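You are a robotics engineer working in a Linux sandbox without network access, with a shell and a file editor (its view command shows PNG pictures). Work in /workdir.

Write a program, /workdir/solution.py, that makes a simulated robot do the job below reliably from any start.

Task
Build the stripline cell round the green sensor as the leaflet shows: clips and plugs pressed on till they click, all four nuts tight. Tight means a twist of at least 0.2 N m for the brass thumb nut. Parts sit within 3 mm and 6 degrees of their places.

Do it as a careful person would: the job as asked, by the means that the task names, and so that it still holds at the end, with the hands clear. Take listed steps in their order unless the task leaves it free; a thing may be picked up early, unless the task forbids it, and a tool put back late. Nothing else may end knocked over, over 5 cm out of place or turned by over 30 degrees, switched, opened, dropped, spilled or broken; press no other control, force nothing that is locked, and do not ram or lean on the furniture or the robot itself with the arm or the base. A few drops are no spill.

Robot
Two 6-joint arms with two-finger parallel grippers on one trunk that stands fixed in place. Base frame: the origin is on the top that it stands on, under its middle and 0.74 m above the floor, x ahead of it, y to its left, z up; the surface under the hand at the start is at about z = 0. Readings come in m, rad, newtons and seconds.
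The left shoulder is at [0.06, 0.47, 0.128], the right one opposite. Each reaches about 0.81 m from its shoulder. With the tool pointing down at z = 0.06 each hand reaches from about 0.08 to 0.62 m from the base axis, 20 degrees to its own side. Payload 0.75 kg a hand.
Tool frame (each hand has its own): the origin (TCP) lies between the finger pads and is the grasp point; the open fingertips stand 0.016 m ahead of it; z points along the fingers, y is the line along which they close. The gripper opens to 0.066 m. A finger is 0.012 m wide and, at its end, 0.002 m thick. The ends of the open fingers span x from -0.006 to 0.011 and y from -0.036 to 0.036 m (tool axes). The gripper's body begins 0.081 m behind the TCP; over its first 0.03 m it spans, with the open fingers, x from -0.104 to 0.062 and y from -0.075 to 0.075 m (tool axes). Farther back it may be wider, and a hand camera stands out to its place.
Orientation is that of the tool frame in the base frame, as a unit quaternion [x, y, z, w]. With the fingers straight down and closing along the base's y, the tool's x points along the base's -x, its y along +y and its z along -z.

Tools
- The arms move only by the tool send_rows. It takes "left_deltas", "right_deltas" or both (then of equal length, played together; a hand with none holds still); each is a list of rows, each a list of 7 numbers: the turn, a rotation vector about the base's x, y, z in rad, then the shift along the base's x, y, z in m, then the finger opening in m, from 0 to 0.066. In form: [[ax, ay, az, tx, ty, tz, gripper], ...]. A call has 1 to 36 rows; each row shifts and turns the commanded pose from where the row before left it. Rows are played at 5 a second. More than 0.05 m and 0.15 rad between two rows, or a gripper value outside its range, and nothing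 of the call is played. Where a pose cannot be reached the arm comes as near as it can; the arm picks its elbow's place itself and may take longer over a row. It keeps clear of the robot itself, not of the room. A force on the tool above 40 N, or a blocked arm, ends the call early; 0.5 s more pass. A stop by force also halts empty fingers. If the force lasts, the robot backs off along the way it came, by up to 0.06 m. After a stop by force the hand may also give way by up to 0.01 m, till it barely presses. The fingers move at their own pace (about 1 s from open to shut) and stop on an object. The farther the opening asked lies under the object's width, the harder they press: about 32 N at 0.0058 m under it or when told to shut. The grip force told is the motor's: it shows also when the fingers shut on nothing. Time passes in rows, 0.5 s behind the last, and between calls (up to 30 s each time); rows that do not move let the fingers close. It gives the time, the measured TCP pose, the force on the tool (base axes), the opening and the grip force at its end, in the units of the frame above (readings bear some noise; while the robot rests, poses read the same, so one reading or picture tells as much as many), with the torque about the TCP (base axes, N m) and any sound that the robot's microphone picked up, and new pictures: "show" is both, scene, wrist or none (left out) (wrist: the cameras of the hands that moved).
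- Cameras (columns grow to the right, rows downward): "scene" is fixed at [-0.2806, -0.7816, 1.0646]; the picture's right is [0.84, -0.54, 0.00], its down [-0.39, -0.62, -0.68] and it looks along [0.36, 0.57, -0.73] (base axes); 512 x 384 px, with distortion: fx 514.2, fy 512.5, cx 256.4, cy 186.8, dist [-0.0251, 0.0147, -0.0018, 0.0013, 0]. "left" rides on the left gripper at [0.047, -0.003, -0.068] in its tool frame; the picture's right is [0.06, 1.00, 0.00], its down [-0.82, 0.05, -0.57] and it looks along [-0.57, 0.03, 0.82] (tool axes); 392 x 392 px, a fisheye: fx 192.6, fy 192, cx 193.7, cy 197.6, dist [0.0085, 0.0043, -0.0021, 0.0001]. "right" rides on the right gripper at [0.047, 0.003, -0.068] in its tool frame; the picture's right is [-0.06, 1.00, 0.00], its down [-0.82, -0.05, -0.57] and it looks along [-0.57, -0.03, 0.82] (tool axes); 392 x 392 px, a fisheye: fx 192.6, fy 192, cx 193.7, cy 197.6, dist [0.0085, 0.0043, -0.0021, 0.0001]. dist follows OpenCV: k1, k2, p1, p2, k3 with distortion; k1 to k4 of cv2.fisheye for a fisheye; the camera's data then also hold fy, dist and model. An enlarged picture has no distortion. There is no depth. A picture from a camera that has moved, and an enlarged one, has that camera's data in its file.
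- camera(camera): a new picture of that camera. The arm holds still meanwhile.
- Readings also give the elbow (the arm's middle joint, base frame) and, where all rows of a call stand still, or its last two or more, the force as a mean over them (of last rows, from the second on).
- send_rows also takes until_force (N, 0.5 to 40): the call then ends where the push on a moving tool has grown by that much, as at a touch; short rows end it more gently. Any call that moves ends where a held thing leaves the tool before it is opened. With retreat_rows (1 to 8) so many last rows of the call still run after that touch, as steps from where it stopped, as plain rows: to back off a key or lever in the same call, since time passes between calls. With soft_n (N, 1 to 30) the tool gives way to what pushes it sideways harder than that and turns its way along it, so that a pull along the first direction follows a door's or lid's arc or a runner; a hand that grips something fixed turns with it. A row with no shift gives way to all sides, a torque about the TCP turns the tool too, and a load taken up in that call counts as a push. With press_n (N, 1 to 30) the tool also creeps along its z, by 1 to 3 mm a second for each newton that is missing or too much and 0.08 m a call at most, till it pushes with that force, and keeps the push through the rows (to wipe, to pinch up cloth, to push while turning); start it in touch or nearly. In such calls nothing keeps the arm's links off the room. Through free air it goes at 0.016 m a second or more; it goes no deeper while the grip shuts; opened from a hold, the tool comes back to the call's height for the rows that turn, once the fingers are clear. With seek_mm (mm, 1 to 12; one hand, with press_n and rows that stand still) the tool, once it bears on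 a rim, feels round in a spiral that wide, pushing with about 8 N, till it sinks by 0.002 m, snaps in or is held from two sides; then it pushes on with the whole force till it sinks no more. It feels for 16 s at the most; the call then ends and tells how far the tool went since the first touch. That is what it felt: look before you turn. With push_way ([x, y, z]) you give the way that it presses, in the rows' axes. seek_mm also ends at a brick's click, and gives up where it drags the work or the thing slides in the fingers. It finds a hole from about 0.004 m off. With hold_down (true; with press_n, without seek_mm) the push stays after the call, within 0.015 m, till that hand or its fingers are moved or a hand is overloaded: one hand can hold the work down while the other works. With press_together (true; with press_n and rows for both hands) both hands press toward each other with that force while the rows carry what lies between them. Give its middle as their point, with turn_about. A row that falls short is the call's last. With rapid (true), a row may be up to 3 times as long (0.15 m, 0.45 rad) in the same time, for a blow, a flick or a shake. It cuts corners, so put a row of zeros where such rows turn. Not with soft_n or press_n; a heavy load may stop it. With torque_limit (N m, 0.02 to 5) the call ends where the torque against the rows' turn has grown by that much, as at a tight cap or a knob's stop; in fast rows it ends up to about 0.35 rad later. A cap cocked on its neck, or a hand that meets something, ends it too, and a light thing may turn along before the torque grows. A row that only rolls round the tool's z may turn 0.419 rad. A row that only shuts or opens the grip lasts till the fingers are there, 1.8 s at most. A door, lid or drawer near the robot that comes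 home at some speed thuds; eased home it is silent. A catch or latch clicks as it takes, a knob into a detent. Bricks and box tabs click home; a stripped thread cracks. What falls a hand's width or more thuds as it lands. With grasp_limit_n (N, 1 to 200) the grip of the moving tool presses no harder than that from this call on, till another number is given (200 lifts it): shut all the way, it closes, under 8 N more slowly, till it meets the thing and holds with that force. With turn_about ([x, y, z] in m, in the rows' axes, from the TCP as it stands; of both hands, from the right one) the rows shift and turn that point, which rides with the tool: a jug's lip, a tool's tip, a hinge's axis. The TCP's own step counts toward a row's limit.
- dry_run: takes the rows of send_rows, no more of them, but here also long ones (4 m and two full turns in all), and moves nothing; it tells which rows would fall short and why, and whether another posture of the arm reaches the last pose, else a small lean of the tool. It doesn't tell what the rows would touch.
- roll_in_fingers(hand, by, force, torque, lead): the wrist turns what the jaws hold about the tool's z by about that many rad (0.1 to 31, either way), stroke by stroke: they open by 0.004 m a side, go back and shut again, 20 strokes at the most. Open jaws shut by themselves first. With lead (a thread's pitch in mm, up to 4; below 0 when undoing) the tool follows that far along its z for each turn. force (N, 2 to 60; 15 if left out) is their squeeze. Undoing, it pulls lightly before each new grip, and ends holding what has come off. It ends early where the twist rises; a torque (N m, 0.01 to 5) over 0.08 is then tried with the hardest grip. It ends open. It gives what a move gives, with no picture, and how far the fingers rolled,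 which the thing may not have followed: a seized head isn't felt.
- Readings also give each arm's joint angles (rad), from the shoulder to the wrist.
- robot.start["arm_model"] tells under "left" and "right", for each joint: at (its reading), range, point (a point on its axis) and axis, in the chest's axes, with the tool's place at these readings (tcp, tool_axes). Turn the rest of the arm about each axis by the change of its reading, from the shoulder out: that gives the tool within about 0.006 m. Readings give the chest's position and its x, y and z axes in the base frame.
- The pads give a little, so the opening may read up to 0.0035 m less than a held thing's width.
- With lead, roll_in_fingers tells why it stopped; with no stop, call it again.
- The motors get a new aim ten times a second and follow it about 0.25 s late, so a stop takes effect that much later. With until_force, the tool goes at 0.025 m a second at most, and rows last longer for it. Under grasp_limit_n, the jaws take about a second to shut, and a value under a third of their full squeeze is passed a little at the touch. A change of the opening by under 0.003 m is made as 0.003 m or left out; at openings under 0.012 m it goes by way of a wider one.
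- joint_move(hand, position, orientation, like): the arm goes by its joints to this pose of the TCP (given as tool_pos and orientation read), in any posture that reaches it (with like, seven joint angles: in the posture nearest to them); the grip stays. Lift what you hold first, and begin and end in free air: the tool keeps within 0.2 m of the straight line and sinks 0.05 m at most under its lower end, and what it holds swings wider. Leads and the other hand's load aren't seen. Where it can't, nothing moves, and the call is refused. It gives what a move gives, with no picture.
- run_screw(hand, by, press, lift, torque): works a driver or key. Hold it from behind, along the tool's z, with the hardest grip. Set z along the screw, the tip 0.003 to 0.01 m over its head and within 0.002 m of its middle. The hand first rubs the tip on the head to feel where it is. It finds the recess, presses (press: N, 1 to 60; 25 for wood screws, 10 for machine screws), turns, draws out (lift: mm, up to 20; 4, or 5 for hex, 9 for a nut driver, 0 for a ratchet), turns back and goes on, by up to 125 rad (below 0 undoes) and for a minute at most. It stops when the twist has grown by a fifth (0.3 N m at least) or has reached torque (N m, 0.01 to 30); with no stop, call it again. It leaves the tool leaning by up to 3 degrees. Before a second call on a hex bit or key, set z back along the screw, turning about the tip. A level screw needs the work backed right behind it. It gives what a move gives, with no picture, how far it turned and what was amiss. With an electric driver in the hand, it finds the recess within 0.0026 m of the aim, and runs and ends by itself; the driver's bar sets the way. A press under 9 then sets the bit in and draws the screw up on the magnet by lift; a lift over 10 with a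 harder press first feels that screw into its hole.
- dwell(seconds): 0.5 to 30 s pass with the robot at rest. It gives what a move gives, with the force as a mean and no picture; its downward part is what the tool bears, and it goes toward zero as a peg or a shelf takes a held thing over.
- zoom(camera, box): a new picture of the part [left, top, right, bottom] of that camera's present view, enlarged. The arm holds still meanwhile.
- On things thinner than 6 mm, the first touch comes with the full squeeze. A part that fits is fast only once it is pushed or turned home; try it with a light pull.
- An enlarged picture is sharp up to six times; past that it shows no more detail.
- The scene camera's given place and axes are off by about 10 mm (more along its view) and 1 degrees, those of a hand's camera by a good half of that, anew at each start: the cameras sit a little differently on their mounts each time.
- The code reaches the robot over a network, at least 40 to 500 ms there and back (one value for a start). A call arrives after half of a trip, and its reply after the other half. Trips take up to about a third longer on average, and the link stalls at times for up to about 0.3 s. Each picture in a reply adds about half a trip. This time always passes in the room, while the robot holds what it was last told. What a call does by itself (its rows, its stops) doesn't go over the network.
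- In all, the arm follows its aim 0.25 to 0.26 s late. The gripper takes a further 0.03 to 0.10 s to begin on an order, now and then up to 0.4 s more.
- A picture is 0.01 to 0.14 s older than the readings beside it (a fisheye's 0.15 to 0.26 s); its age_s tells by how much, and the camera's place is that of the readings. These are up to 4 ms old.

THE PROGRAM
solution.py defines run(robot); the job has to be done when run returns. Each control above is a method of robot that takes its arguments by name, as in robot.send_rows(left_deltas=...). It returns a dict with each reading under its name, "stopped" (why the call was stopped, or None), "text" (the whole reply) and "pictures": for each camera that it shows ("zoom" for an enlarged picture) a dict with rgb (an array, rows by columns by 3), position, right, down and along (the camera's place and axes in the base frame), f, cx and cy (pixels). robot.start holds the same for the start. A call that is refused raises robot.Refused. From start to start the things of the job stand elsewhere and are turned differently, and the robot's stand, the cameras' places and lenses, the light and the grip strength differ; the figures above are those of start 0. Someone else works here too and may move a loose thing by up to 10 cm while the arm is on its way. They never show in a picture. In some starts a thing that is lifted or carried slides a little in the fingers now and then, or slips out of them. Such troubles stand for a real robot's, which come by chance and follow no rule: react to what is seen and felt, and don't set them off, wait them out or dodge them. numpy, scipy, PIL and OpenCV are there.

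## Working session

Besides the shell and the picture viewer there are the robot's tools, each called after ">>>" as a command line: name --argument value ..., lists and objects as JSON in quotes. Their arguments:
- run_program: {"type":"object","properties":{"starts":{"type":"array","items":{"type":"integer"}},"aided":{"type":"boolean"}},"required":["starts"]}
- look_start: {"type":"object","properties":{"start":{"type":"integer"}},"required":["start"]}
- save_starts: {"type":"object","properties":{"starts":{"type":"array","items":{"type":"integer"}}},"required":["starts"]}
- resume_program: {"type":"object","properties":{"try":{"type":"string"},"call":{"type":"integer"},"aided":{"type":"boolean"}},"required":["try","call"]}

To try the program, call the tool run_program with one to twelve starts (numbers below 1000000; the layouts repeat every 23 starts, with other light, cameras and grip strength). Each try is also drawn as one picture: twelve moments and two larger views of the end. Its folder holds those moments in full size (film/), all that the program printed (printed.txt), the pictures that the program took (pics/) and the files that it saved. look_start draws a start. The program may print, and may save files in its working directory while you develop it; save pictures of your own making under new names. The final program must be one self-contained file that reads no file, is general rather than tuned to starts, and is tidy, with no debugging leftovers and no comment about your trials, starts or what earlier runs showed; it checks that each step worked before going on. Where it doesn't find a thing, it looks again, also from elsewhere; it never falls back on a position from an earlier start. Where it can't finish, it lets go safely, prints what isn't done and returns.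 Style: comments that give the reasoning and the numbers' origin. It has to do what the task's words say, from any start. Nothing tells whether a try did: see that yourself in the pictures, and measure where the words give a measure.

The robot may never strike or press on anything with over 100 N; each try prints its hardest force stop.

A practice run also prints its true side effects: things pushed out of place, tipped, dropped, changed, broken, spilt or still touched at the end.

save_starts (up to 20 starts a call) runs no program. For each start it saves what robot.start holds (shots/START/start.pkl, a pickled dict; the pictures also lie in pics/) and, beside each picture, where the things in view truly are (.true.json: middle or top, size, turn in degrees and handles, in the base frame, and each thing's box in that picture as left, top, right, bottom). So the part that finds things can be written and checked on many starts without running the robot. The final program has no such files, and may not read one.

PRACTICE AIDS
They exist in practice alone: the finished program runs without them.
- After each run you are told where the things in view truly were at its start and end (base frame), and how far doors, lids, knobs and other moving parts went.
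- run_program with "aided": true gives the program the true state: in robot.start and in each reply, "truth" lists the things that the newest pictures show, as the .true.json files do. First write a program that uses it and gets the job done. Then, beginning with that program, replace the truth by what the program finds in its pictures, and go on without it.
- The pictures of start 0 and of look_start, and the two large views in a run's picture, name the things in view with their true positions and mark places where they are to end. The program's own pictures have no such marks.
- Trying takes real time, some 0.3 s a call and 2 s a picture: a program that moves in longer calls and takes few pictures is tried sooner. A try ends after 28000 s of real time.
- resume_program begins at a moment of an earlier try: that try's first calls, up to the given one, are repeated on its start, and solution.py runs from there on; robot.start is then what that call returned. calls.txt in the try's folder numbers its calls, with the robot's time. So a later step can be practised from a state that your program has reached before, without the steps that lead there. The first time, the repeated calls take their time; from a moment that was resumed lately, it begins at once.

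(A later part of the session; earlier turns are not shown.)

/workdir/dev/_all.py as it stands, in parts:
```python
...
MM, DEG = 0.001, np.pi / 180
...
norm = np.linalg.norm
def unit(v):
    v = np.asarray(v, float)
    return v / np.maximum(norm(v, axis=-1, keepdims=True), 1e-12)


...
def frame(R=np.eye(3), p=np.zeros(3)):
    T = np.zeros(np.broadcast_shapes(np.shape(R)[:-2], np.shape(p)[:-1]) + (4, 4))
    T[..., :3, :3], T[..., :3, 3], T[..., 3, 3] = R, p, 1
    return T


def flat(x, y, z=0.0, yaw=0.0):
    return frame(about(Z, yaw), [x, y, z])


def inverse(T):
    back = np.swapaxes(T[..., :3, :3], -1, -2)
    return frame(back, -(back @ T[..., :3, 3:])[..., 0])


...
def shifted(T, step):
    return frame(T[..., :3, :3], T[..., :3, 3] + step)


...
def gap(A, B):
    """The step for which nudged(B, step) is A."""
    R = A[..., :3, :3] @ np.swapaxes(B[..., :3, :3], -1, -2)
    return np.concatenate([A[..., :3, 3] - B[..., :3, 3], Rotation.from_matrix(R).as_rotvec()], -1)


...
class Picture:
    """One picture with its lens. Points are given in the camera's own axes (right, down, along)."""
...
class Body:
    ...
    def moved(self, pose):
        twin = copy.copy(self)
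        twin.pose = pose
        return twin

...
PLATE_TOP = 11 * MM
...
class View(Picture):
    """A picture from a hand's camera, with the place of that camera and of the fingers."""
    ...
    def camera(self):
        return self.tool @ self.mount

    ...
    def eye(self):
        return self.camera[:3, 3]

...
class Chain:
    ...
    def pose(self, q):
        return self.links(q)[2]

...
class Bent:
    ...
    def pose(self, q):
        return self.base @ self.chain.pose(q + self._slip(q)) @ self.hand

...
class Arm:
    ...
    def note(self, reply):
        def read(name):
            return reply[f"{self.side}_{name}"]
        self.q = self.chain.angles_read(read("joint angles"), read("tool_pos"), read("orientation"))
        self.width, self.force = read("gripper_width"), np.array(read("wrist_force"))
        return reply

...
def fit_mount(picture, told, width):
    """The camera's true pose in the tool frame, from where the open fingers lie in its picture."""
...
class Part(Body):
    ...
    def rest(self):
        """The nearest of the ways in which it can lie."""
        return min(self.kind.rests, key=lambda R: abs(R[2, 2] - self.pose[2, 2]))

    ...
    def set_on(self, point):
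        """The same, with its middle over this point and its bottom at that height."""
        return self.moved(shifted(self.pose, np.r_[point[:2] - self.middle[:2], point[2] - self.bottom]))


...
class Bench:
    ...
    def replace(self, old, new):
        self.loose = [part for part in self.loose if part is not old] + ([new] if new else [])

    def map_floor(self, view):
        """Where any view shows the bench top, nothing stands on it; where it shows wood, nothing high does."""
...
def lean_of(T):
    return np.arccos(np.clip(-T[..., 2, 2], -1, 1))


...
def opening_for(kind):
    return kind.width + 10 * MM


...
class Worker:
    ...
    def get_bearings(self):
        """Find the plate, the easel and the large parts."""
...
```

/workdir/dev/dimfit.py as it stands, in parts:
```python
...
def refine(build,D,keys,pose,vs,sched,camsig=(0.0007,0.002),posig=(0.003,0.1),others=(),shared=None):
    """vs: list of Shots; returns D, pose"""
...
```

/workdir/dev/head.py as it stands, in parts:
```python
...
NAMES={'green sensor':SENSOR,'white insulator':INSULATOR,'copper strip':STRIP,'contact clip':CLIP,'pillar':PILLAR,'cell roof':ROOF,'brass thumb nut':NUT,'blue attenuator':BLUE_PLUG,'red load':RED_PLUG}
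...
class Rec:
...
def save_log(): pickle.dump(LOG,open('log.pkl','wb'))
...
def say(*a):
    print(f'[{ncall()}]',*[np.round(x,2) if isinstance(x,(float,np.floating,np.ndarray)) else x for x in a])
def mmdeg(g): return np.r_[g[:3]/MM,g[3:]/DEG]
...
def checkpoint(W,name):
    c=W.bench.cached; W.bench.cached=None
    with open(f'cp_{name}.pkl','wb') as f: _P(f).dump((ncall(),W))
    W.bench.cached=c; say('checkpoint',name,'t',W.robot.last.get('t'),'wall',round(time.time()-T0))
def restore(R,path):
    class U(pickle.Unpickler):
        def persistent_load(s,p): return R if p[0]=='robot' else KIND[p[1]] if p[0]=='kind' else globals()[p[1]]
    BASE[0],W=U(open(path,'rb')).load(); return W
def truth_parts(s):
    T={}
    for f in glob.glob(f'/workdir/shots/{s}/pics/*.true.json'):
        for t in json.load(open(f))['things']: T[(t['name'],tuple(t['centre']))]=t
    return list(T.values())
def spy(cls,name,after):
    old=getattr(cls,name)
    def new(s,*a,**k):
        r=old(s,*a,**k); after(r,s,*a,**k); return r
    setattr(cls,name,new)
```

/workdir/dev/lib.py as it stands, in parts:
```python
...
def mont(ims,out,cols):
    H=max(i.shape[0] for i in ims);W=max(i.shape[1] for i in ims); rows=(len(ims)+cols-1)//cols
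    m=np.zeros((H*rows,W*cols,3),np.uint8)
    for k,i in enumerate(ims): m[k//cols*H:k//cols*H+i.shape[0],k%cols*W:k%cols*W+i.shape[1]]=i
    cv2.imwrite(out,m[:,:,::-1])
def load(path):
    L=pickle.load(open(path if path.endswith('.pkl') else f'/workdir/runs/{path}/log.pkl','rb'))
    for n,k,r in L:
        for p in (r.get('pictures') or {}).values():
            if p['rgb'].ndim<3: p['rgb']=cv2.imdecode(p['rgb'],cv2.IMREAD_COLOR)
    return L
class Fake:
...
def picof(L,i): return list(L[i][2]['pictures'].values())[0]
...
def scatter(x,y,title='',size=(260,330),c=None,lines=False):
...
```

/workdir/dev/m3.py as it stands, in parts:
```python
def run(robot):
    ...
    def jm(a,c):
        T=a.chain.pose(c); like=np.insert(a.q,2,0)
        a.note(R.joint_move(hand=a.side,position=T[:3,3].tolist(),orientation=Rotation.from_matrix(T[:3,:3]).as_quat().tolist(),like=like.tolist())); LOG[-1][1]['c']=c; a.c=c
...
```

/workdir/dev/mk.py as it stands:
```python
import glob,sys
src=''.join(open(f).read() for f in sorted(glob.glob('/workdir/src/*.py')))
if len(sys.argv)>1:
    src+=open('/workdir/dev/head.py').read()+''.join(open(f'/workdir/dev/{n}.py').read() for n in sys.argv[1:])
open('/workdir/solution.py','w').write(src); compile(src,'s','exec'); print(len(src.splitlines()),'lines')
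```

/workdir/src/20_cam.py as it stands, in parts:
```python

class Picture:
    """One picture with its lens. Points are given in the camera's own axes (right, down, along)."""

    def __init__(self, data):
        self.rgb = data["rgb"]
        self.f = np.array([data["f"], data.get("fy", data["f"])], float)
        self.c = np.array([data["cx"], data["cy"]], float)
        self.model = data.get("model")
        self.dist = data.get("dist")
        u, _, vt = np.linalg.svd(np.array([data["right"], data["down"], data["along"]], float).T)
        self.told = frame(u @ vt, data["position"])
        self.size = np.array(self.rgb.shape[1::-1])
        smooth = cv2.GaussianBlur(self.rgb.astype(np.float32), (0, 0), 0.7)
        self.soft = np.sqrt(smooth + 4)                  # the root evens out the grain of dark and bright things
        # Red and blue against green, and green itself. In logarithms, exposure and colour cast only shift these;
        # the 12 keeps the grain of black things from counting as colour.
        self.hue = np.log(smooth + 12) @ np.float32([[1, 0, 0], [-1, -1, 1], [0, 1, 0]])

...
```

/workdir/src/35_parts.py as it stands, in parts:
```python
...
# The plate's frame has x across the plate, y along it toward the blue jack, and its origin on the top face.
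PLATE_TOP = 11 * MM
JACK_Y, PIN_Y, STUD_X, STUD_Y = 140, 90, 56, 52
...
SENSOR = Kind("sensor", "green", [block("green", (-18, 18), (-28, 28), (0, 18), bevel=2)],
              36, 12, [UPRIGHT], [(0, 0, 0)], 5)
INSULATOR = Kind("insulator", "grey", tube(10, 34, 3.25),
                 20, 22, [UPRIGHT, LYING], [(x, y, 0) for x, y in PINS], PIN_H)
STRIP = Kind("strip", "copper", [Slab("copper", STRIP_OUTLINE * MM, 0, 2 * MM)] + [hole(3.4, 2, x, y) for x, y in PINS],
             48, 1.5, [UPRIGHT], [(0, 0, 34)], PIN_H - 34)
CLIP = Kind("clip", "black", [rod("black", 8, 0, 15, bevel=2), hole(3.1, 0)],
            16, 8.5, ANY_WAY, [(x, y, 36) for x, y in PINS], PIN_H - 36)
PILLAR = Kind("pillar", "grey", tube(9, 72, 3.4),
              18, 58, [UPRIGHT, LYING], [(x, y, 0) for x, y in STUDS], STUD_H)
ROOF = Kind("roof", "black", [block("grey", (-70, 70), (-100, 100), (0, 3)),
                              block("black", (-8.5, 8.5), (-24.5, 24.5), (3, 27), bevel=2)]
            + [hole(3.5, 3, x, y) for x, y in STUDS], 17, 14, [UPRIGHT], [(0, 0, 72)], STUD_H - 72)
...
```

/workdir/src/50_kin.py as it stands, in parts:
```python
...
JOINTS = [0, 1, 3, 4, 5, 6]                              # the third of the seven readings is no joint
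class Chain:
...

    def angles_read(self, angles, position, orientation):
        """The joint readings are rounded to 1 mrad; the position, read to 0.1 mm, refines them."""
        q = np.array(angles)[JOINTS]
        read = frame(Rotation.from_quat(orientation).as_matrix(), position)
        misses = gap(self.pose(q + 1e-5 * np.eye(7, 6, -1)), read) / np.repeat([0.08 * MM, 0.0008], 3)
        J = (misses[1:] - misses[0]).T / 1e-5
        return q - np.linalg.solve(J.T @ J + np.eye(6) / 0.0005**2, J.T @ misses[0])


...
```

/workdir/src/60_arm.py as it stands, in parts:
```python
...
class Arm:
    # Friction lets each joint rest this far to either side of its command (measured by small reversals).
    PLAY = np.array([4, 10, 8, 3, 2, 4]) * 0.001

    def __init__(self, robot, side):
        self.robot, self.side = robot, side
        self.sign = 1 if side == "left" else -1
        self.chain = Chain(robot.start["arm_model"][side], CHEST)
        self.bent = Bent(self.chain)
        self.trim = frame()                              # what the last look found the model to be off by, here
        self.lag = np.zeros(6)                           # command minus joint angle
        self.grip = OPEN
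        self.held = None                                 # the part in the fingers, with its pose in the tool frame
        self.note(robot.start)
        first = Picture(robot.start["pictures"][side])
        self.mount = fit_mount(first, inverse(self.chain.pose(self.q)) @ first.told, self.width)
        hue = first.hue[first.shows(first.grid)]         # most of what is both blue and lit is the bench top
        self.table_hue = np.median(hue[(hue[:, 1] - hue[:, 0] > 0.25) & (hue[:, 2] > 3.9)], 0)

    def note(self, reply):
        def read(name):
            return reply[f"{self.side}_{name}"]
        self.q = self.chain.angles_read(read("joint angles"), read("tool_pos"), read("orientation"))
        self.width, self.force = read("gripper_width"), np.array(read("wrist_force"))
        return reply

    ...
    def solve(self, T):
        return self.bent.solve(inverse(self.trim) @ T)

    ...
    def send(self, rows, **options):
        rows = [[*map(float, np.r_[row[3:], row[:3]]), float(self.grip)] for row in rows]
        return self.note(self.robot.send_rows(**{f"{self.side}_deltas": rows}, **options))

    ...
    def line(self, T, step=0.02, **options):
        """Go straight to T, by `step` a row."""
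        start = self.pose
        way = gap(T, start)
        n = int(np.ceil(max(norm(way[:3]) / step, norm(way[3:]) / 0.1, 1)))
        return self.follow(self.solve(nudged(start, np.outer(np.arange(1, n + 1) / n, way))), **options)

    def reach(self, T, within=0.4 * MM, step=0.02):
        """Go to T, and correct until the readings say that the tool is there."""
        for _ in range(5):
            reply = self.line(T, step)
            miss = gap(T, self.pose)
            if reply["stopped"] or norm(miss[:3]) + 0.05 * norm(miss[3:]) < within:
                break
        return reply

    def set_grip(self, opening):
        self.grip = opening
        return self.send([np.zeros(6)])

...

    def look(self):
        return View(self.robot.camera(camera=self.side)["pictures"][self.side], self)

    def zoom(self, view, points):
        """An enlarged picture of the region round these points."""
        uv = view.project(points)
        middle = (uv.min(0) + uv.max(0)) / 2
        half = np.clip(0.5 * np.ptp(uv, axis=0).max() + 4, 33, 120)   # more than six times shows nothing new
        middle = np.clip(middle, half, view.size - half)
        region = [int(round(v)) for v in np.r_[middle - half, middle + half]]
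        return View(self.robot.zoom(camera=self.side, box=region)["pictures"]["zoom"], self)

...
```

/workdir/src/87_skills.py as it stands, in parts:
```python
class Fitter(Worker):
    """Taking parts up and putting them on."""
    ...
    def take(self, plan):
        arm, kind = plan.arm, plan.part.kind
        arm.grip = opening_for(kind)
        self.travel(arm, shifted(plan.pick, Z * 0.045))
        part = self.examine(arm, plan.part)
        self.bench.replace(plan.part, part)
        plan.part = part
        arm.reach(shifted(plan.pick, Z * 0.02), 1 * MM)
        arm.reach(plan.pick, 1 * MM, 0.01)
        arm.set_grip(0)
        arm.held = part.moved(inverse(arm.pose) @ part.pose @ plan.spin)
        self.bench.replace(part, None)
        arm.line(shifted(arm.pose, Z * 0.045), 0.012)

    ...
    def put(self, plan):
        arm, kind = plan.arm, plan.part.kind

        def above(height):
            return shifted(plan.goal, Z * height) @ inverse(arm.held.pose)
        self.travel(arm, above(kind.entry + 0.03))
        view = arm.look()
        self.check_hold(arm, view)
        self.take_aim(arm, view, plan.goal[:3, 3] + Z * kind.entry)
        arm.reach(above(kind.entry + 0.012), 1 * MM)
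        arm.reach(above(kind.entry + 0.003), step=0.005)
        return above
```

>>> run_program --starts '[1]'

```text
start 1: the program ran to its end; ended at 117 s after 126 calls; force stops 0; side effects: none; picture: runs/020_start1/film.png
truly, at the start (base frame, m): pillar middle [0.386, 0.239, 0.044], turned 175.0 degrees; pillar middle [0.382, 0.187, 0.044], turned 175.0 degrees; pillar middle [0.334, 0.243, 0.044], turned 175.0 degrees; pillar middle [0.33, 0.191, 0.044], turned 175.0 degrees; white insulator middle [0.521, 0.109, 0.017], turned 115.0 degrees; white insulator middle [0.342, 0.344, 0.017], turned 37.0 degrees; green sensor middle [0.067, -0.294, 0.009], turned -16.0 degrees; copper strip middle [0.457, 0.115, 0.013], turned -90.0 degrees; cell roof middle [0.469, -0.118, 0.026], turned -87.0 degrees; brass thumb nut middle [0.412, -0.262, 0.009], turned -84.0 degrees; brass thumb nut middle [0.347, -0.357, 0.009], turned -26.0 degrees; brass thumb nut middle [0.227, -0.226, 0.017], turned 180.0 degrees; brass thumb nut middle [0.479, -0.298, 0.009], turned -114.0 degrees; contact clip middle [0.255, 0.304, 0.008], turned 100.0 degrees; contact clip middle [0.167, 0.324, 0.008], turned 15.0 degrees; blue attenuator middle [0.252, -0.276, 0.033], turned 53.0 degrees
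truly, at the end (base frame, m): pillar middle [0.386, 0.239, 0.044], turned 175.0 degrees; pillar middle [0.382, 0.187, 0.044], turned 175.0 degrees; pillar middle [0.334, 0.243, 0.044], turned 175.0 degrees; pillar middle [0.33, 0.191, 0.044], turned 175.0 degrees; white insulator middle [0.521, 0.109, 0.017], turned 115.0 degrees; white insulator middle [0.342, 0.344, 0.017], turned 37.0 degrees; green sensor middle [0.067, -0.294, 0.009], turned -16.0 degrees; copper strip middle [0.457, 0.115, 0.013], turned -90.0 degrees; cell roof middle [0.469, -0.118, 0.026], turned -87.0 degrees; brass thumb nut middle [0.412, -0.262, 0.009], turned -84.0 degrees; brass thumb nut middle [0.347, -0.357, 0.009], turned -26.0 degrees; brass thumb nut middle [0.227, -0.226, 0.017], turned 180.0 degrees; brass thumb nut middle [0.479, -0.298, 0.009], turned -114.0 degrees; contact clip middle [0.255, 0.304, 0.008], turned 100.0 degrees; contact clip middle [0.167, 0.324, 0.008], turned 15.0 degrees; blue attenuator middle [0.252, -0.276, 0.033], turned 53.0 degrees
l xy [1.50 1.20 1.09 0.78] z [1.60 3.62 0.63 1.42] [  0.99 -21.21  -0.63  -2.75  -8.05  -1.76] 0.8916666666666667
r xy [0.85 0.87 0.88 0.91] z [0.99 0.71 3.38 0.69] [  0.53 -16.12  -9.05  -2.12   0.44   0.45] 0.8583333333333333

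right_grip_force: 0.0
right_joint angles: [0.079, -0.113, 0.0, 1.672, 0.012, 1.597, 0.091]
right_elbow: [0.0849, -0.4681, 0.433]
right joints allow a turn about the tool's z of: [2.967, -3.142]
chest position: [-0.0001, -0.0002, 0.128]
chest axes: [[1.0, 0.0, 0.0], [0.0, 1.0, 0.0], [0.0, 0.0, 1.0]]
```

```bash
cd /workdir/dev && cat > t16.py <<'E'
from lib import *
L=load('020_start1'); arms={h:Arm(Fake(L[0][2]),h) for h in('left','right')}; D={h:[] for h in arms}; ims=[]
for i,(n,k,r) in enumerate(L):
    if 't' not in r: continue
    for h,a in arms.items():
        q0=a.q; a.note(r)
        if k.get('hand')==h: D[h].append((k['c'],q0,a.q))
for h in D:
    c,q0,q=map(np.array,zip(*D[h][1:]))
    for j in range(6): ims.append(scatter(np.clip((q-q0)[:,j]*1000,-30,30),(c-q)[:,j]*1000,f'{h} {j}',c=np.arange(len(c))%5))
mont(ims,'../tmp/a.png',6)
np.set_printoptions(precision=1,floatmode='fixed')
for i in range(11,26): print(np.clip((c[i]-c[i-1])*1000,-99,99),np.clip((q[i]-q0[i])*1000,-99,99),(c[i]-q[i])*1000)
E
python t16.py | sed 's/  */ /g'
```

```text
[ 19.4 89.7 27.4 -2.1 -82.4 17.0] [ 11.8 66.2 16.2 -4.3 -78.5 11.8] [ 5.4 -4.0 -2.7 -3.8 -3.4 6.0]
[ -0.3 -0.5 -16.8 6.3 0.1 -10.8] [ 4.3 2.8 -3.6 0.1 -1.2 0.1] [ 0.8 -7.3 -16.0 2.3 -2.1 -4.8]
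[-12.6 -27.3 14.8 2.1 5.3 -2.8] [-7.1 -7.1 0.4 5.6 2.1 -9.0] [ -4.7 -27.6 -1.6 -1.2 1.1 1.4]
[ 10.5 42.1 23.6 -7.5 -42.4 14.2] [ 0.7 18.2 24.7 -3.4 -39.4 10.7] [ 5.1 -3.7 -2.8 -5.3 -1.9 4.9]
[ 20.3 -96.1 -60.0 -0.1 99.0 14.0] [ 20.3 -73.9 -45.4 -5.0 99.0 15.8] [ 5.1 -25.9 -17.4 -0.3 3.0 3.1]
[-30.2 71.6 51.0 8.9 -86.6 -32.0] [-19.8 47.6 38.1 6.6 -85.4 -22.5] [-5.3 -1.9 -4.4 2.1 1.8 -6.3]
[ -2.4 0.0 -15.0 -5.6 6.7 -1.5] [-3.6 3.8 -3.4 0.2 7.9 -5.9] [ -4.2 -5.7 -16.0 -3.8 0.6 -1.9]
[ 9.1 -27.8 16.4 -1.9 -9.1 12.4] [ 0.2 -4.1 -0.3 -2.0 -3.0 0.3] [ 4.7 -29.4 0.7 -3.6 -5.5 10.2]
[ 0.9 38.9 26.0 0.2 -39.9 4.2] [ 0.5 13.2 29.1 -0.2 -45.2 8.3] [ 5.2 -3.7 -2.5 -3.2 -0.2 6.1]
[ 33.8 -49.7 -99.0 0.4 99.0 29.2] [ 36.1 -27.3 -99.0 -2.6 99.0 33.5] [ 2.9 -26.1 -18.5 -0.2 2.3 1.8]
[-43.1 45.7 83.1 7.0 -96.7 -45.1] [-37.2 23.2 65.7 8.2 -91.1 -38.0] [-3.0 -3.7 -1.2 -1.3 -3.2 -5.4]
[ 10.1 -25.6 3.4 -9.2 -1.6 8.9] [ 0.5 -0.9 3.6 -5.0 -2.0 -1.9] [ 6.6 -28.3 -1.4 -5.5 -2.8 5.4]
[ 1.6 -0.6 -0.2 -0.1 0.5 10.8] [ 4.4 -1.2 0.5 -6.7 0.1 6.9] [ 3.8 -27.8 -2.1 1.1 -2.4 9.3]
[-10.7 39.0 23.3 10.6 -37.7 -12.1] [ -0.9 14.2 26.5 11.5 -43.7 3.7] [-6.0 -2.9 -5.4 0.1 3.6 -6.5]
[ 11.0 -43.3 -99.0 -8.9 99.0 -10.9] [ 1.9 -19.8 -99.0 -8.1 99.0 -12.6] [ 3.2 -26.5 -17.5 -0.7 2.9 -4.9]
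```

View /workdir/tmp/a.png

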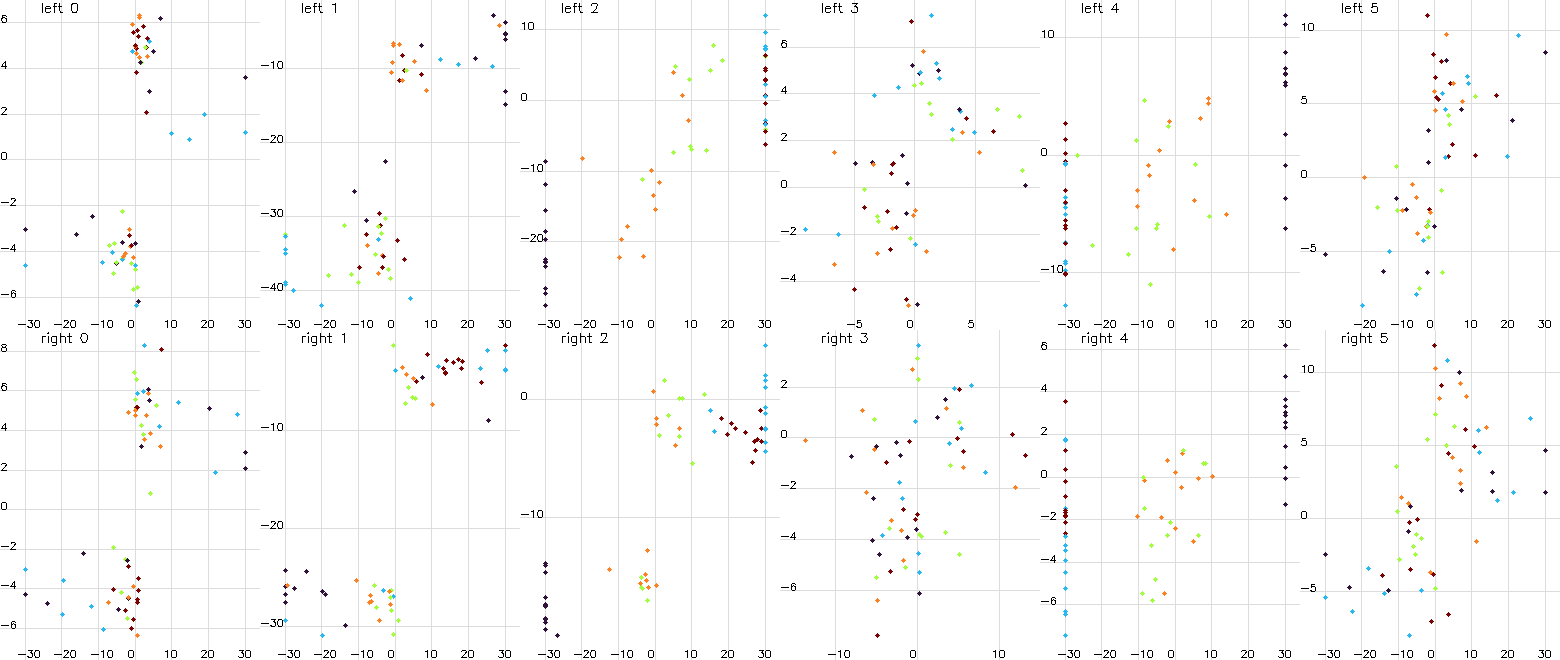

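```bash
cd /workdir && sed -i 's/like=np.insert(a.q,2,0)/like=np.insert(c,2,0)/' dev/m3.py && python dev/mk.py m3
```

```text
1661 lines
```

>>> run_program --starts '[1]'

```text
start 1: the program ran to its end; ended at 117 s after 126 calls; force stops 0; side effects: none; picture: runs/021_start1/film.png
truly, at the start (base frame, m): pillar middle [0.386, 0.239, 0.044], turned 175.0 degrees; pillar middle [0.382, 0.187, 0.044], turned 175.0 degrees; pillar middle [0.334, 0.243, 0.044], turned 175.0 degrees; pillar middle [0.33, 0.191, 0.044], turned 175.0 degrees; white insulator middle [0.521, 0.109, 0.017], turned 115.0 degrees; white insulator middle [0.342, 0.344, 0.017], turned 37.0 degrees; green sensor middle [0.067, -0.294, 0.009], turned -16.0 degrees; copper strip middle [0.457, 0.115, 0.013], turned -90.0 degrees; cell roof middle [0.469, -0.118, 0.026], turned -87.0 degrees; brass thumb nut middle [0.412, -0.262, 0.009], turned -84.0 degrees; brass thumb nut middle [0.347, -0.357, 0.009], turned -26.0 degrees; brass thumb nut middle [0.227, -0.226, 0.017], turned 180.0 degrees; brass thumb nut middle [0.479, -0.298, 0.009], turned -114.0 degrees; contact clip middle [0.255, 0.304, 0.008], turned 100.0 degrees; contact clip middle [0.167, 0.324, 0.008], turned 15.0 degrees; blue attenuator middle [0.252, -0.276, 0.033], turned 53.0 degrees
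truly, at the end (base frame, m): pillar middle [0.386, 0.239, 0.044], turned 175.0 degrees; pillar middle [0.382, 0.187, 0.044], turned 175.0 degrees; pillar middle [0.334, 0.243, 0.044], turned 175.0 degrees; pillar middle [0.33, 0.191, 0.044], turned 175.0 degrees; white insulator middle [0.521, 0.109, 0.017], turned 115.0 degrees; white insulator middle [0.342, 0.344, 0.017], turned 37.0 degrees; green sensor middle [0.067, -0.294, 0.009], turned -16.0 degrees; copper strip middle [0.457, 0.115, 0.013], turned -90.0 degrees; cell roof middle [0.469, -0.118, 0.026], turned -87.0 degrees; brass thumb nut middle [0.412, -0.262, 0.009], turned -84.0 degrees; brass thumb nut middle [0.347, -0.357, 0.009], turned -26.0 degrees; brass thumb nut middle [0.227, -0.226, 0.017], turned 180.0 degrees; brass thumb nut middle [0.479, -0.298, 0.009], turned -114.0 degrees; contact clip middle [0.255, 0.304, 0.008], turned 100.0 degrees; contact clip middle [0.167, 0.324, 0.008], turned 15.0 degrees; blue attenuator middle [0.252, -0.276, 0.033], turned 53.0 degrees
l xy [1.26 0.79 1.13 1.12] z [3.21 3.64 1.05 3.40] [  1.81 -21.43  -5.47   0.23  -2.56   2.43] 0.8900000000000001
r xy [1.34 0.68 0.86 1.65] z [1.09 1.01 2.90 1.36] [ -0.76 -14.93  -7.72   0.44  -0.07  -2.97] 0.86
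6
right_grip_force: 0.0
right_joint angles: [0.072, -0.124, 0.0, 1.656, 0.019, 1.602, 0.08]
right_elbow: [0.082, -0.4679, 0.4331]
right joints allow a turn about the tool's z of: [2.967, -3.142]
chest position: [-0.0001, -0.0002, 0.128]
chest axes: [[1.0, 0.0, 0.0], [0.0, 1.0, 0.0], [0.0, 0.0, 1.0]]
```

```bash
cd /workdir/dev && cat > t18.py <<'E'
from lib import *
def data(run):
    L=load(run); arms={h:Arm(Fake(L[0][2]),h) for h in('left','right')}; D={h:[] for h in arms}
    for i,(n,k,r) in enumerate(L):
        if 't' not in r: continue
        for h,a in arms.items():
            q0=a.q; a.note(r)
            if k.get('hand')==h: D[h].append((k['c'],q0,a.q))
    return [(arms[h].chain,*map(np.array,zip(*D[h]))) for h in D]
S=data('020_start1')+data('021_start1')
ims=[]
for ch,c,q0,q in S:
    c,q0,q,cp=c[1:],q0[1:],q[1:],c[:-1]
    r=(c-q)*1000; s=np.sign(q-q0)
    r=r-s*np.array([4,12.5,7.5,1.5,1.5,4]); r-=np.median(r,0)
    ok=(abs(q-q0)[:,[1,2,4]]>0.003).all(1)
    g=gap(ch.pose(c-r/1000),ch.pose(c))*1000
    print(ok.sum(),'res',r[ok].std(0).round(1),'cart',g[ok].std(0).round(2)); print(np.corrcoef(r[ok][:,[1,2,4]].T).round(2).tolist())
    ims+= [scatter(r[ok,2],r[ok,4],'r4 vs r2',c=(np.arange(len(c))%5)[ok]),scatter(r[ok,1],r[ok,2],'r2 vs r1',c=(np.arange(len(c))%5)[ok]),scatter(np.clip(q-q0,-1,1)[:,4]*1000,(c-q)[:,4]*1000,'lag4 vs dq4',c=np.arange(len(c))%5)]
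mont(ims,'../tmp/a.png',6)
E
python t18.py
```

```text
43 res [3.8 5.9 6.3 2.6 5.4 4.2] cart [1.59 0.91 2.03 4.66 3.42 5.52]
[[1.0, -0.74, 0.7], [-0.74, 1.0, -0.99], [0.7, -0.99, 1.0]]
42 res [3.3 2.1 2.1 2.6 2.4 3.9] cart [0.8  0.77 0.67 2.17 2.7  4.49]
[[1.0, -0.59, 0.55], [-0.59, 1.0, -0.88], [0.55, -0.88, 1.0]]
36 res [2.6 3.  5.5 3.  4.6 2.9] cart [1.01 0.62 0.34 2.35 2.89 4.33]
[[1.0, -0.98, 0.96], [-0.98, 1.0, -0.98], [0.96, -0.98, 1.0]]
41 res [3.4 2.  2.  2.4 2.6 4.4] cart [1.   0.87 0.69 2.36 2.67 4.57]
[[1.0, -0.52, 0.61], [-0.52, 1.0, -0.84], [0.61, -0.84, 1.0]]
```

View /workdir/tmp/a.png

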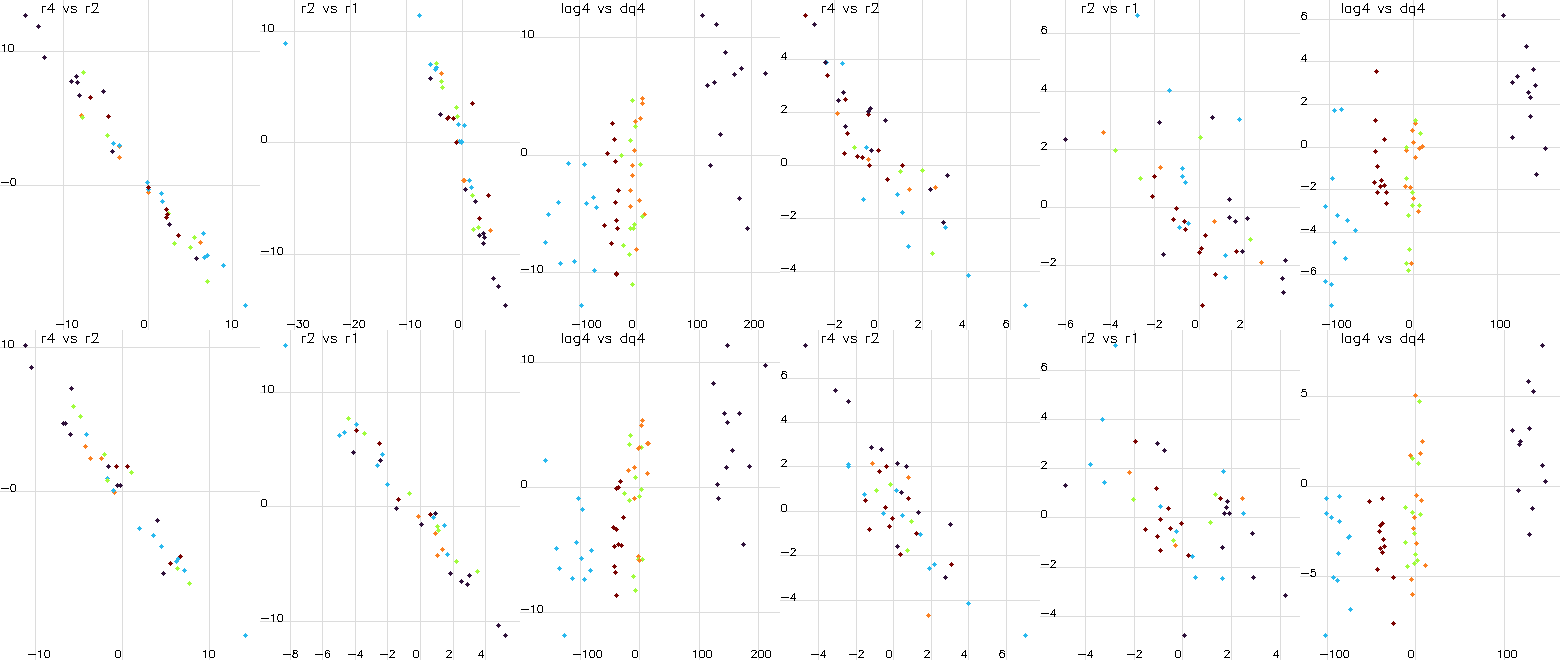

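```bash
cd /workdir/dev && cat >> t18.py <<'E'
print()
for ch,c,q0,q in S:
    c,q0,q,cp=c[1:],q0[1:],q[1:],c[:-1]
    r=(c-q)*1000-np.sign(q-q0)*np.array([4,12.5,7.5,1.5,1.5,4]); P=ch.pose(c); Q=Rotation.from_matrix(P[:,:3,:3]).as_quat(); V=np.c_[P[:,:3,3],Q]
    y=r[:,4]-r[:,4].mean(); out=[]
    for k in range(7):
        steps=np.array([0.0005,0.001,0.002,0.0025,0.003,0.004,0.005,0.01]); A=np.abs(np.exp(2j*np.pi*V[:,k][None]/steps[:,None])@y)/len(y)/y.std(); out.append((round(float(A.max()),2),float(steps[A.argmax()])))
    print(out)
    for nm,X_ in(('c-q0',c-q0),('c-cp',c-cp)):
        g=gap(ch.pose(c),ch.pose(c-X_))*1000; A=np.c_[g,np.ones(len(y))]; B=np.c_[unit(g*[1,1,1,.1,.1,.1]),np.ones(len(y))]
        print(nm,y.std().round(2),[(y-M@np.linalg.lstsq(M,y,rcond=None)[0]).std().round(2) for M in(A,B)])
E
python t18.py | tail -12
```

```text
[(0.29, 0.01), (0.2, 0.01), (0.21, 0.002), (0.21, 0.0025), (0.19, 0.0005), (0.23, 0.001), (0.2, 0.01)]
c-q0 5.09 [np.float64(4.16), np.float64(4.14)]
c-cp 5.09 [np.float64(4.2), np.float64(3.81)]
[(0.16, 0.0005), (0.28, 0.005), (0.24, 0.005), (0.21, 0.0005), (0.19, 0.0005), (0.33, 0.01), (0.16, 0.002)]
c-q0 2.43 [np.float64(2.03), np.float64(2.09)]
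c-cp 2.43 [np.float64(2.01), np.float64(2.12)]
[(0.27, 0.003), (0.21, 0.005), (0.34, 0.003), (0.2, 0.005), (0.33, 0.0005), (0.28, 0.01), (0.27, 0.01)]
c-q0 4.21 [np.float64(3.43), np.float64(3.4)]
c-cp 4.21 [np.float64(3.45), np.float64(3.44)]
[(0.26, 0.0005), (0.18, 0.0025), (0.22, 0.0005), (0.16, 0.002), (0.02, 0.0005), (0.22, 0.005), (0.24, 0.01)]
c-q0 2.81 [np.float64(2.44), np.float64(2.43)]
c-cp 2.81 [np.float64(2.46), np.float64(2.49)]
```

```bash
cd /workdir
cd dev && python - <<'E'
from lib import *
L=load('013_start1'); arms={h:Arm(Fake(L[0][2]),h) for h in('left','right')}
M={h:inverse(a.chain.pose(a.q))@Picture(L[0][2]['pictures'][h]).told for h,a in arms.items()}
for i,(n,k,r) in enumerate(L):
    if 't' in r:
        for a in arms.values(): a.note(r)
    if n in('camera','zoom') and i>18:
        a=arms[k['camera']]; p=picof(L,i); g=gap(Picture(p).told@inverse(M[a.side]),a.chain.pose(a.q)); print(i,n,(g*1000).round(1),p.get('age_s'),list(r) if i==19 else '')
print({k:v for k,v in picof(L,95).items() if k!='rgb'})
E
```

```text
20 camera [ 0.   0.4  0.1  0.5 -0.6  0.9] 0.176 
22 camera [-0.1 -0.5  0.5 -1.2 -2.6  0.3] 0.156 
25 camera [-0.1  0.   0.2  1.5  0.2 -0.2] 0.231 
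26 zoom [-0.1 -0.2 -0.   1.   0.3 -0.6] 0.222 
39 camera [-0.2  0.2 -0.5 -3.4  0.4 -0.2] 0.222 
40 zoom [-0.2  0.2 -0.6 -3.4  0.5 -0.2] 0.209 
41 zoom [-0.2  0.2 -0.6 -3.5  0.5 -0.2] 0.21 
48 camera [-0.2  0.2 -0.4 -1.8  0.1  0.3] 0.231 
54 camera [-0.1 -0.  -0.1 -2.8  0.3  0.6] 0.223 
57 camera [-0.4  0.3 -0.1 -3.   0.3 -0. ] 0.222 
60 camera [ 0.1  0.3  0.2  0.2 -1.2  0.8] 0.164 
61 zoom [-0.2  0.4 -0.2  0.2 -0.9  1.4] 0.178 
73 camera [ 0.2 -0.1  0.3 -1.2 -0.8  1.1] 0.169 
74 zoom [ 0.2 -0.1  0.3 -1.6 -1.   1.1] 0.166 
75 zoom [ 0.2 -0.2  0.3 -1.7 -1.1  1.1] 0.167 
86 camera [ 0.1  0.2  0.   0.2 -0.2  0.1] 0.168 
92 camera [ 0.   0.2 -0.1  0.4 -0.2  0.4] 0.168 
95 camera [-0.   0.2  0.   0.6 -0.3  0.9] 0.177 
{'position': array([0.2336, 0.058 , 0.1544]), 'right': array([-0.0076,  1.    , -0.0051]), 'down': array([0.7489, 0.009 , 0.6626]), 'along': array([ 0.6627,  0.0012, -0.7489]), 'f': 192.6, 'cx': 193.7, 'cy': 197.6, 'fy': 192.0, 'dist': array([ 0.0085,  0.0043, -0.0021,  0.0001]), 'model': 'fisheye', 'age_s': 0.177}
```

```bash
cd /workdir && python - <<'E'
def sub(p,a,b):
    s=open(p).read(); assert a in s,(p,a); open(p,'w').write(s.replace(a,b,1))
sub('src/35_parts.py','PLATE_TOP = 11 * MM','PLATE_TOP = 12 * MM')
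sub('src/50_kin.py','''    def angles_read(self, angles, position, orientation):
        """The joint readings are rounded to 1 mrad; the position, read to 0.1 mm, refines them."""
        q = np.array(angles)[JOINTS]
        read = frame(Rotation.from_quat(orientation).as_matrix(), position)
        misses = gap(self.pose(q + 1e-5 * np.eye(7, 6, -1)), read) / np.repeat([0.08 * MM, 0.0008], 3)
        J = (misses[1:] - misses[0]).T / 1e-5
        return q - np.linalg.solve(J.T @ J + np.eye(6) / 0.0005**2, J.T @ misses[0])''','''    def refine(self, q, spread, read):
        """Joint angles that are known to within `spread`, refined by a tool pose that was read to 0.1 mm."""
        misses = gap(self.pose(q + 1e-5 * np.eye(7, 6, -1)), read) / np.repeat([0.08 * MM, 0.0008], 3)
        J = (misses[1:] - misses[0]).T / 1e-5
        return q - np.linalg.solve(J.T @ J + np.eye(6) / spread**2, J.T @ misses[0])''')
sub('src/60_arm.py','PLAY = np.array([4, 10, 8, 3, 2, 4]) * 0.001','PLAY = np.array([4, 12, 7, 2, 1.5, 4]) * 0.001')
sub('src/60_arm.py','''        self.mount = fit_mount(first, inverse(self.chain.pose(self.q)) @ first.told, self.width)''','''        self.told_mount = inverse(self.chain.pose(self.q)) @ first.told
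        self.mount = fit_mount(first, self.told_mount, self.width)''')
sub('src/60_arm.py','''        self.q = self.chain.angles_read(read("joint angles"), read("tool_pos"), read("orientation"))''','''        tool = frame(Rotation.from_quat(read("orientation")).as_matrix(), read("tool_pos"))
        self.q = self.chain.refine(np.array(read("joint angles"))[JOINTS], 0.0005, tool)      # read to 1 mrad''')
sub('src/60_arm.py','''    def look(self):
        return View(self.robot.camera(camera=self.side)["pictures"][self.side], self)
''','''    def view(self, data):
        """The joints creep a little after a move; the camera's place tells where they have got to."""
        q = self.chain.refine(self.q, 0.01, told_pose(data) @ inverse(self.told_mount))
        self.q, self.lag = q, self.lag + self.q - q
        return View(data, self)

    def look(self):
        return self.view(self.robot.camera(camera=self.side)["pictures"][self.side])
''')
sub('src/60_arm.py','''        return View(self.robot.zoom(camera=self.side, box=region)["pictures"]["zoom"], self)''','''        return self.view(self.robot.zoom(camera=self.side, box=region)["pictures"]["zoom"])''')
sub('src/60_arm.py','first.told\n','told_pose(robot.start["pictures"][side])\n')
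sub('src/20_cam.py','''        u, _, vt = np.linalg.svd(np.array([data["right"], data["down"], data["along"]], float).T)
        self.told = frame(u @ vt, data["position"])
''','')
sub('src/20_cam.py','''class Picture:''','''def told_pose(data):
    """Where a picture's data say that its camera was."""
    u, _, vt = np.linalg.svd(np.array([data["right"], data["down"], data["along"]], float).T)
    return frame(u @ vt, data["position"])


class Picture:''')
sub('src/60_arm.py','''    def reach(self, T, within=0.4 * MM, step=0.02):
        """Go to T, and correct until the readings say that the tool is there."""
        for _ in range(5):
            reply = self.line(T, step)
            miss = gap(T, self.pose)
            if reply["stopped"] or norm(miss[:3]) + 0.05 * norm(miss[3:]) < within:
                break
        return reply
''','''    def reach(self, T, aside, upright, step=0.02):
        """Go to T, and correct till the tool is this near to it. Any move scatters by about 0.8 mm each way."""
        for _ in range(4):
            reply = self.line(T, step)
            miss = gap(T, self.pose)
            if reply["stopped"] or (norm(miss[:2]) < aside and abs(miss[2]) < upright):
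                break
        return reply
''')
sub('src/87_skills.py','''        arm.reach(shifted(plan.pick, Z * 0.02), 1 * MM)
        arm.reach(plan.pick, 1 * MM, 0.01)
''','''        arm.reach(shifted(plan.pick, Z * 0.02), 2.5 * MM, 5 * MM)
        arm.reach(plan.pick, 1.5 * MM, 1.2 * MM, 0.01)
''')
sub('src/87_skills.py','''        arm.reach(above(kind.entry + 0.012), 1 * MM)
        arm.reach(above(kind.entry + 0.003), step=0.005)
''','''        arm.reach(above(kind.entry + 0.005), 0.9 * MM, 3 * MM, 0.01)
''')
E
cat > dev/m1.py <<'E'
def tell(r):
    t=r['text'].split('\n'); return ' | '.join(x for x in t if not x.startswith(('left','right','chest','t:')))[:400]
spy(Arm,'send',lambda r,a,*x,**k:tell(r) and say('   ',tell(r)))
def run(robot):
    R=Rec(robot)
    try:
        W=Fitter(R); V=W.get_bearings(); W.bench.loose=[]
        for t in truth_parts(1):
            k=NAMES[t['name']]; W.bench.loose.append(Part(k,flat(0,0,0,(t['yaw']+90)*DEG)).set_on(np.r_[t['centre'][:2],t['foot_top_z'][0]]))
        for v in V: W.bench.map_floor(v)
        for n,kind in enumerate((SENSOR,INSULATOR,INSULATOR,STRIP,CLIP,CLIP,PILLAR,PILLAR,PILLAR,PILLAR,ROOF)):
            checkpoint(W,n)
            plan=W.plan([p for p in W.bench.loose if p.kind is kind]); a=plan.arm; old=plan.part
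            say(kind.name,a.side,plan.cost,lean_of(plan.pick)/DEG,lean_of(plan.goal@plan.grip)/DEG)
            W.take(plan); say(' seen',mmdeg(gap(plan.part.pose,old.pose)),plan.part.trust,'w',a.width*1000); h=a.held.pose
            above=W.put(plan); say(' held',mmdeg(gap(a.held.pose,h)),a.held.trust,'trim',mmdeg(gap(a.pose,a.bent.pose(a.q))))
            def where(tag): g=mmdeg(gap(a.pose@a.held.pose,plan.goal)); say('  ',tag,g,'F',a.force); return g[2]*MM
            for i in range(4):
                where('over'); a.line(above(max(kind.entry-0.008,-0.003)),0.004,touching=True)
                if where('in')<kind.entry-0.0025: break
                a.reach(above(kind.entry+0.004),0.9*MM,3*MM)
            if kind is CLIP:
                a.send([np.zeros(6)]*8,press_n=28,push_way=[0,0,-1]); a.lag*=0; where('pressed')
            else:
                if kind.entry>0.02: a.line(above(0.006),0.01); where('low')
                a.line(above(-0.003),0.004,touching=True); where('down')
            a.look(); a.set_grip(opening_for(kind)); p=a.held.moved(plan.goal); p.seat=plan.seat; W.bench.built.append(p); a.held=None
            a.line(shifted(a.pose,Z*0.04)); a.look()
        checkpoint(W,'b')
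    finally: save_log()
E
python dev/mk.py m1
```

```text
1673 lines
```

>>> run_program --starts '[1]'

```text
start 1: the program crashed; ended at 147 s after 91 calls; force stops 0; side effects: cell base is still touched; picture: runs/022_start1/film.png
truly, at the start (base frame, m): pillar middle [0.386, 0.239, 0.044], turned 175.0 degrees; pillar middle [0.382, 0.187, 0.044], turned 175.0 degrees; pillar middle [0.334, 0.243, 0.044], turned 175.0 degrees; pillar middle [0.33, 0.191, 0.044], turned 175.0 degrees; white insulator middle [0.521, 0.109, 0.017], turned 115.0 degrees; white insulator middle [0.342, 0.344, 0.017], turned 37.0 degrees; green sensor middle [0.067, -0.294, 0.009], turned -16.0 degrees; copper strip middle [0.457, 0.115, 0.013], turned -90.0 degrees; cell roof middle [0.469, -0.118, 0.026], turned -87.0 degrees; brass thumb nut middle [0.412, -0.262, 0.009], turned -84.0 degrees; brass thumb nut middle [0.347, -0.357, 0.009], turned -26.0 degrees; brass thumb nut middle [0.227, -0.226, 0.017], turned 180.0 degrees; brass thumb nut middle [0.479, -0.298, 0.009], turned -114.0 degrees; contact clip middle [0.255, 0.304, 0.008], turned 100.0 degrees; contact clip middle [0.167, 0.324, 0.008], turned 15.0 degrees; blue attenuator middle [0.252, -0.276, 0.033], turned 53.0 degrees
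truly, at the end (base frame, m): pillar middle [0.386, 0.239, 0.044], turned 175.0 degrees; pillar middle [0.382, 0.187, 0.044], turned 175.0 degrees; pillar middle [0.334, 0.243, 0.044], turned 175.0 degrees; pillar middle [0.33, 0.191, 0.044], turned 175.0 degrees; white insulator middle [0.521, 0.109, 0.017], turned 115.0 degrees; white insulator middle [0.285, 0.07, 0.029], turned 38.0 degrees; green sensor middle [0.285, -0.019, 0.021], turned 90.0 degrees; copper strip middle [0.457, 0.115, 0.013], turned -90.0 degrees; cell roof middle [0.469, -0.118, 0.026], turned -87.0 degrees; brass thumb nut middle [0.412, -0.262, 0.009], turned -84.0 degrees; brass thumb nut middle [0.347, -0.357, 0.009], turned -26.0 degrees; brass thumb nut middle [0.227, -0.226, 0.017], turned 180.0 degrees; brass thumb nut middle [0.479, -0.298, 0.009], turned -114.0 degrees; contact clip middle [0.255, 0.304, 0.008], turned 100.0 degrees; blue attenuator middle [0.252, -0.276, 0.033], turned 53.0 degrees; red load middle [0.186, -0.344, 0.009], turned -143.0 degrees
1.6]
[39]    in [ 0.13  0.54  0.95  0.51 -0.11 -0.18] F [2.1 3.3 8.5]
[40]    down [ 0.24  0.53  0.95  0.52 -0.1  -0.11] F [-3.1 -7.3  4.7]
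[44] checkpoint 1 t 84.7 wall 96
[44] insulator left 0.25 0.0 0.0
[54]  seen [-5.91 -2.63  2.17  0.11 -0.12  0.01] 0.79 w 18.1
[61]  held [-0.33 -0.39  0.11  0.23 -0.05  0.  ] 0.48 trim [-0.48 -0.31 -0.71 -0.05  0.07 -0.01]
[61]    over [-0.27  0.47 48.09  0.23  0.14 -0.04] F [ 3.5 -6.8 -2.7]
[62]    in [ 0.25 -0.14 37.81 -0.48 -0.28 -0.05] F [ 0.5 -1.4  3.8]
[63]    low [ 0.06 -0.17  7.78 -0.65 -0.38  0.5 ] F [ 1.7 -1.9  3.1]
[64]    down [-0.03  0.15  0.53 -0.15 -0.09  0.26] F [-2.4  5.   7.3]
[68] checkpoint 2 t 114.5 wall 134
[68] insulator left 0.79 20.0 20.0
[77]  seen [ 0.34  9.73  3.34  0.14 -0.09  0.02] 0.0 w 0.0
[85]  held [-5.89 -0.64  0.26 -0.36 -4.03 -0.16] 0.07 trim [0.15 0.32 0.04 0.22 0.33 0.06]
[85]    over [ 0.31 -0.94 52.19 -0.41 -0.45  0.27] F [  4.1 -15.    0.4]
[86]    in [-1.8   0.19 40.13 -0.41 -0.03  0.05] F [ 1.1 -3.1  2.7]
[87]    low [ 2.84 -2.87 23.5  -1.93 -0.83  0.2 ] F [ 0.7 -1.9  9.2]
[88]    down [ 4.36 -5.78 20.81 -2.49 -1.28  0.09] F [-1.5  9.9 20.3]
Traceback (most recent call last):
  File "solution.py", line 1671, in run
    a.line(shifted(a.pose,Z*0.04)); a.look()
    ~~~~~~^^^^^^^^^^^^^^^^^^^^^^^^
  File "solution.py", line 895, in line
    return self.follow(self.solve(nudged(start, np.outer(np.arange(1, n + 1) / n, way))), **options)
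           ~~~~~~~~~~~^^^^^^^^^^^^^^^^^^^^^^^^^^^^^^^^^^^^^^^^^^^^^^^^^^^^^^^^^^^^^^^^^^^^^^^^^^^^^^
  File "solution.py", line 881, in follow
    reply = self.send(rows[i:i + 36], **options)
  File "solution.py", line 1642, in new
    r=old(s,*a,**k); after(r,s,*a,**k); return r
  File "solution.py", line 864, in send
    return self.note(self.robot.send_rows(**{f"{self.side}_deltas": rows}, **options))
                     ~~~~~~~~~~~~~~~~~~~~^^^^^^^^^^^^^^^^^^^^^^^^^^^^^^^^^^^^^^^^^^^^
  File "solution.py", line 1606, in f
    try: r=getattr(s.r,n)(**k)
           ~~~~~~~~~~~~~~^^^^^
Refused: row 1 steps farther than a row can; nothing moved
```

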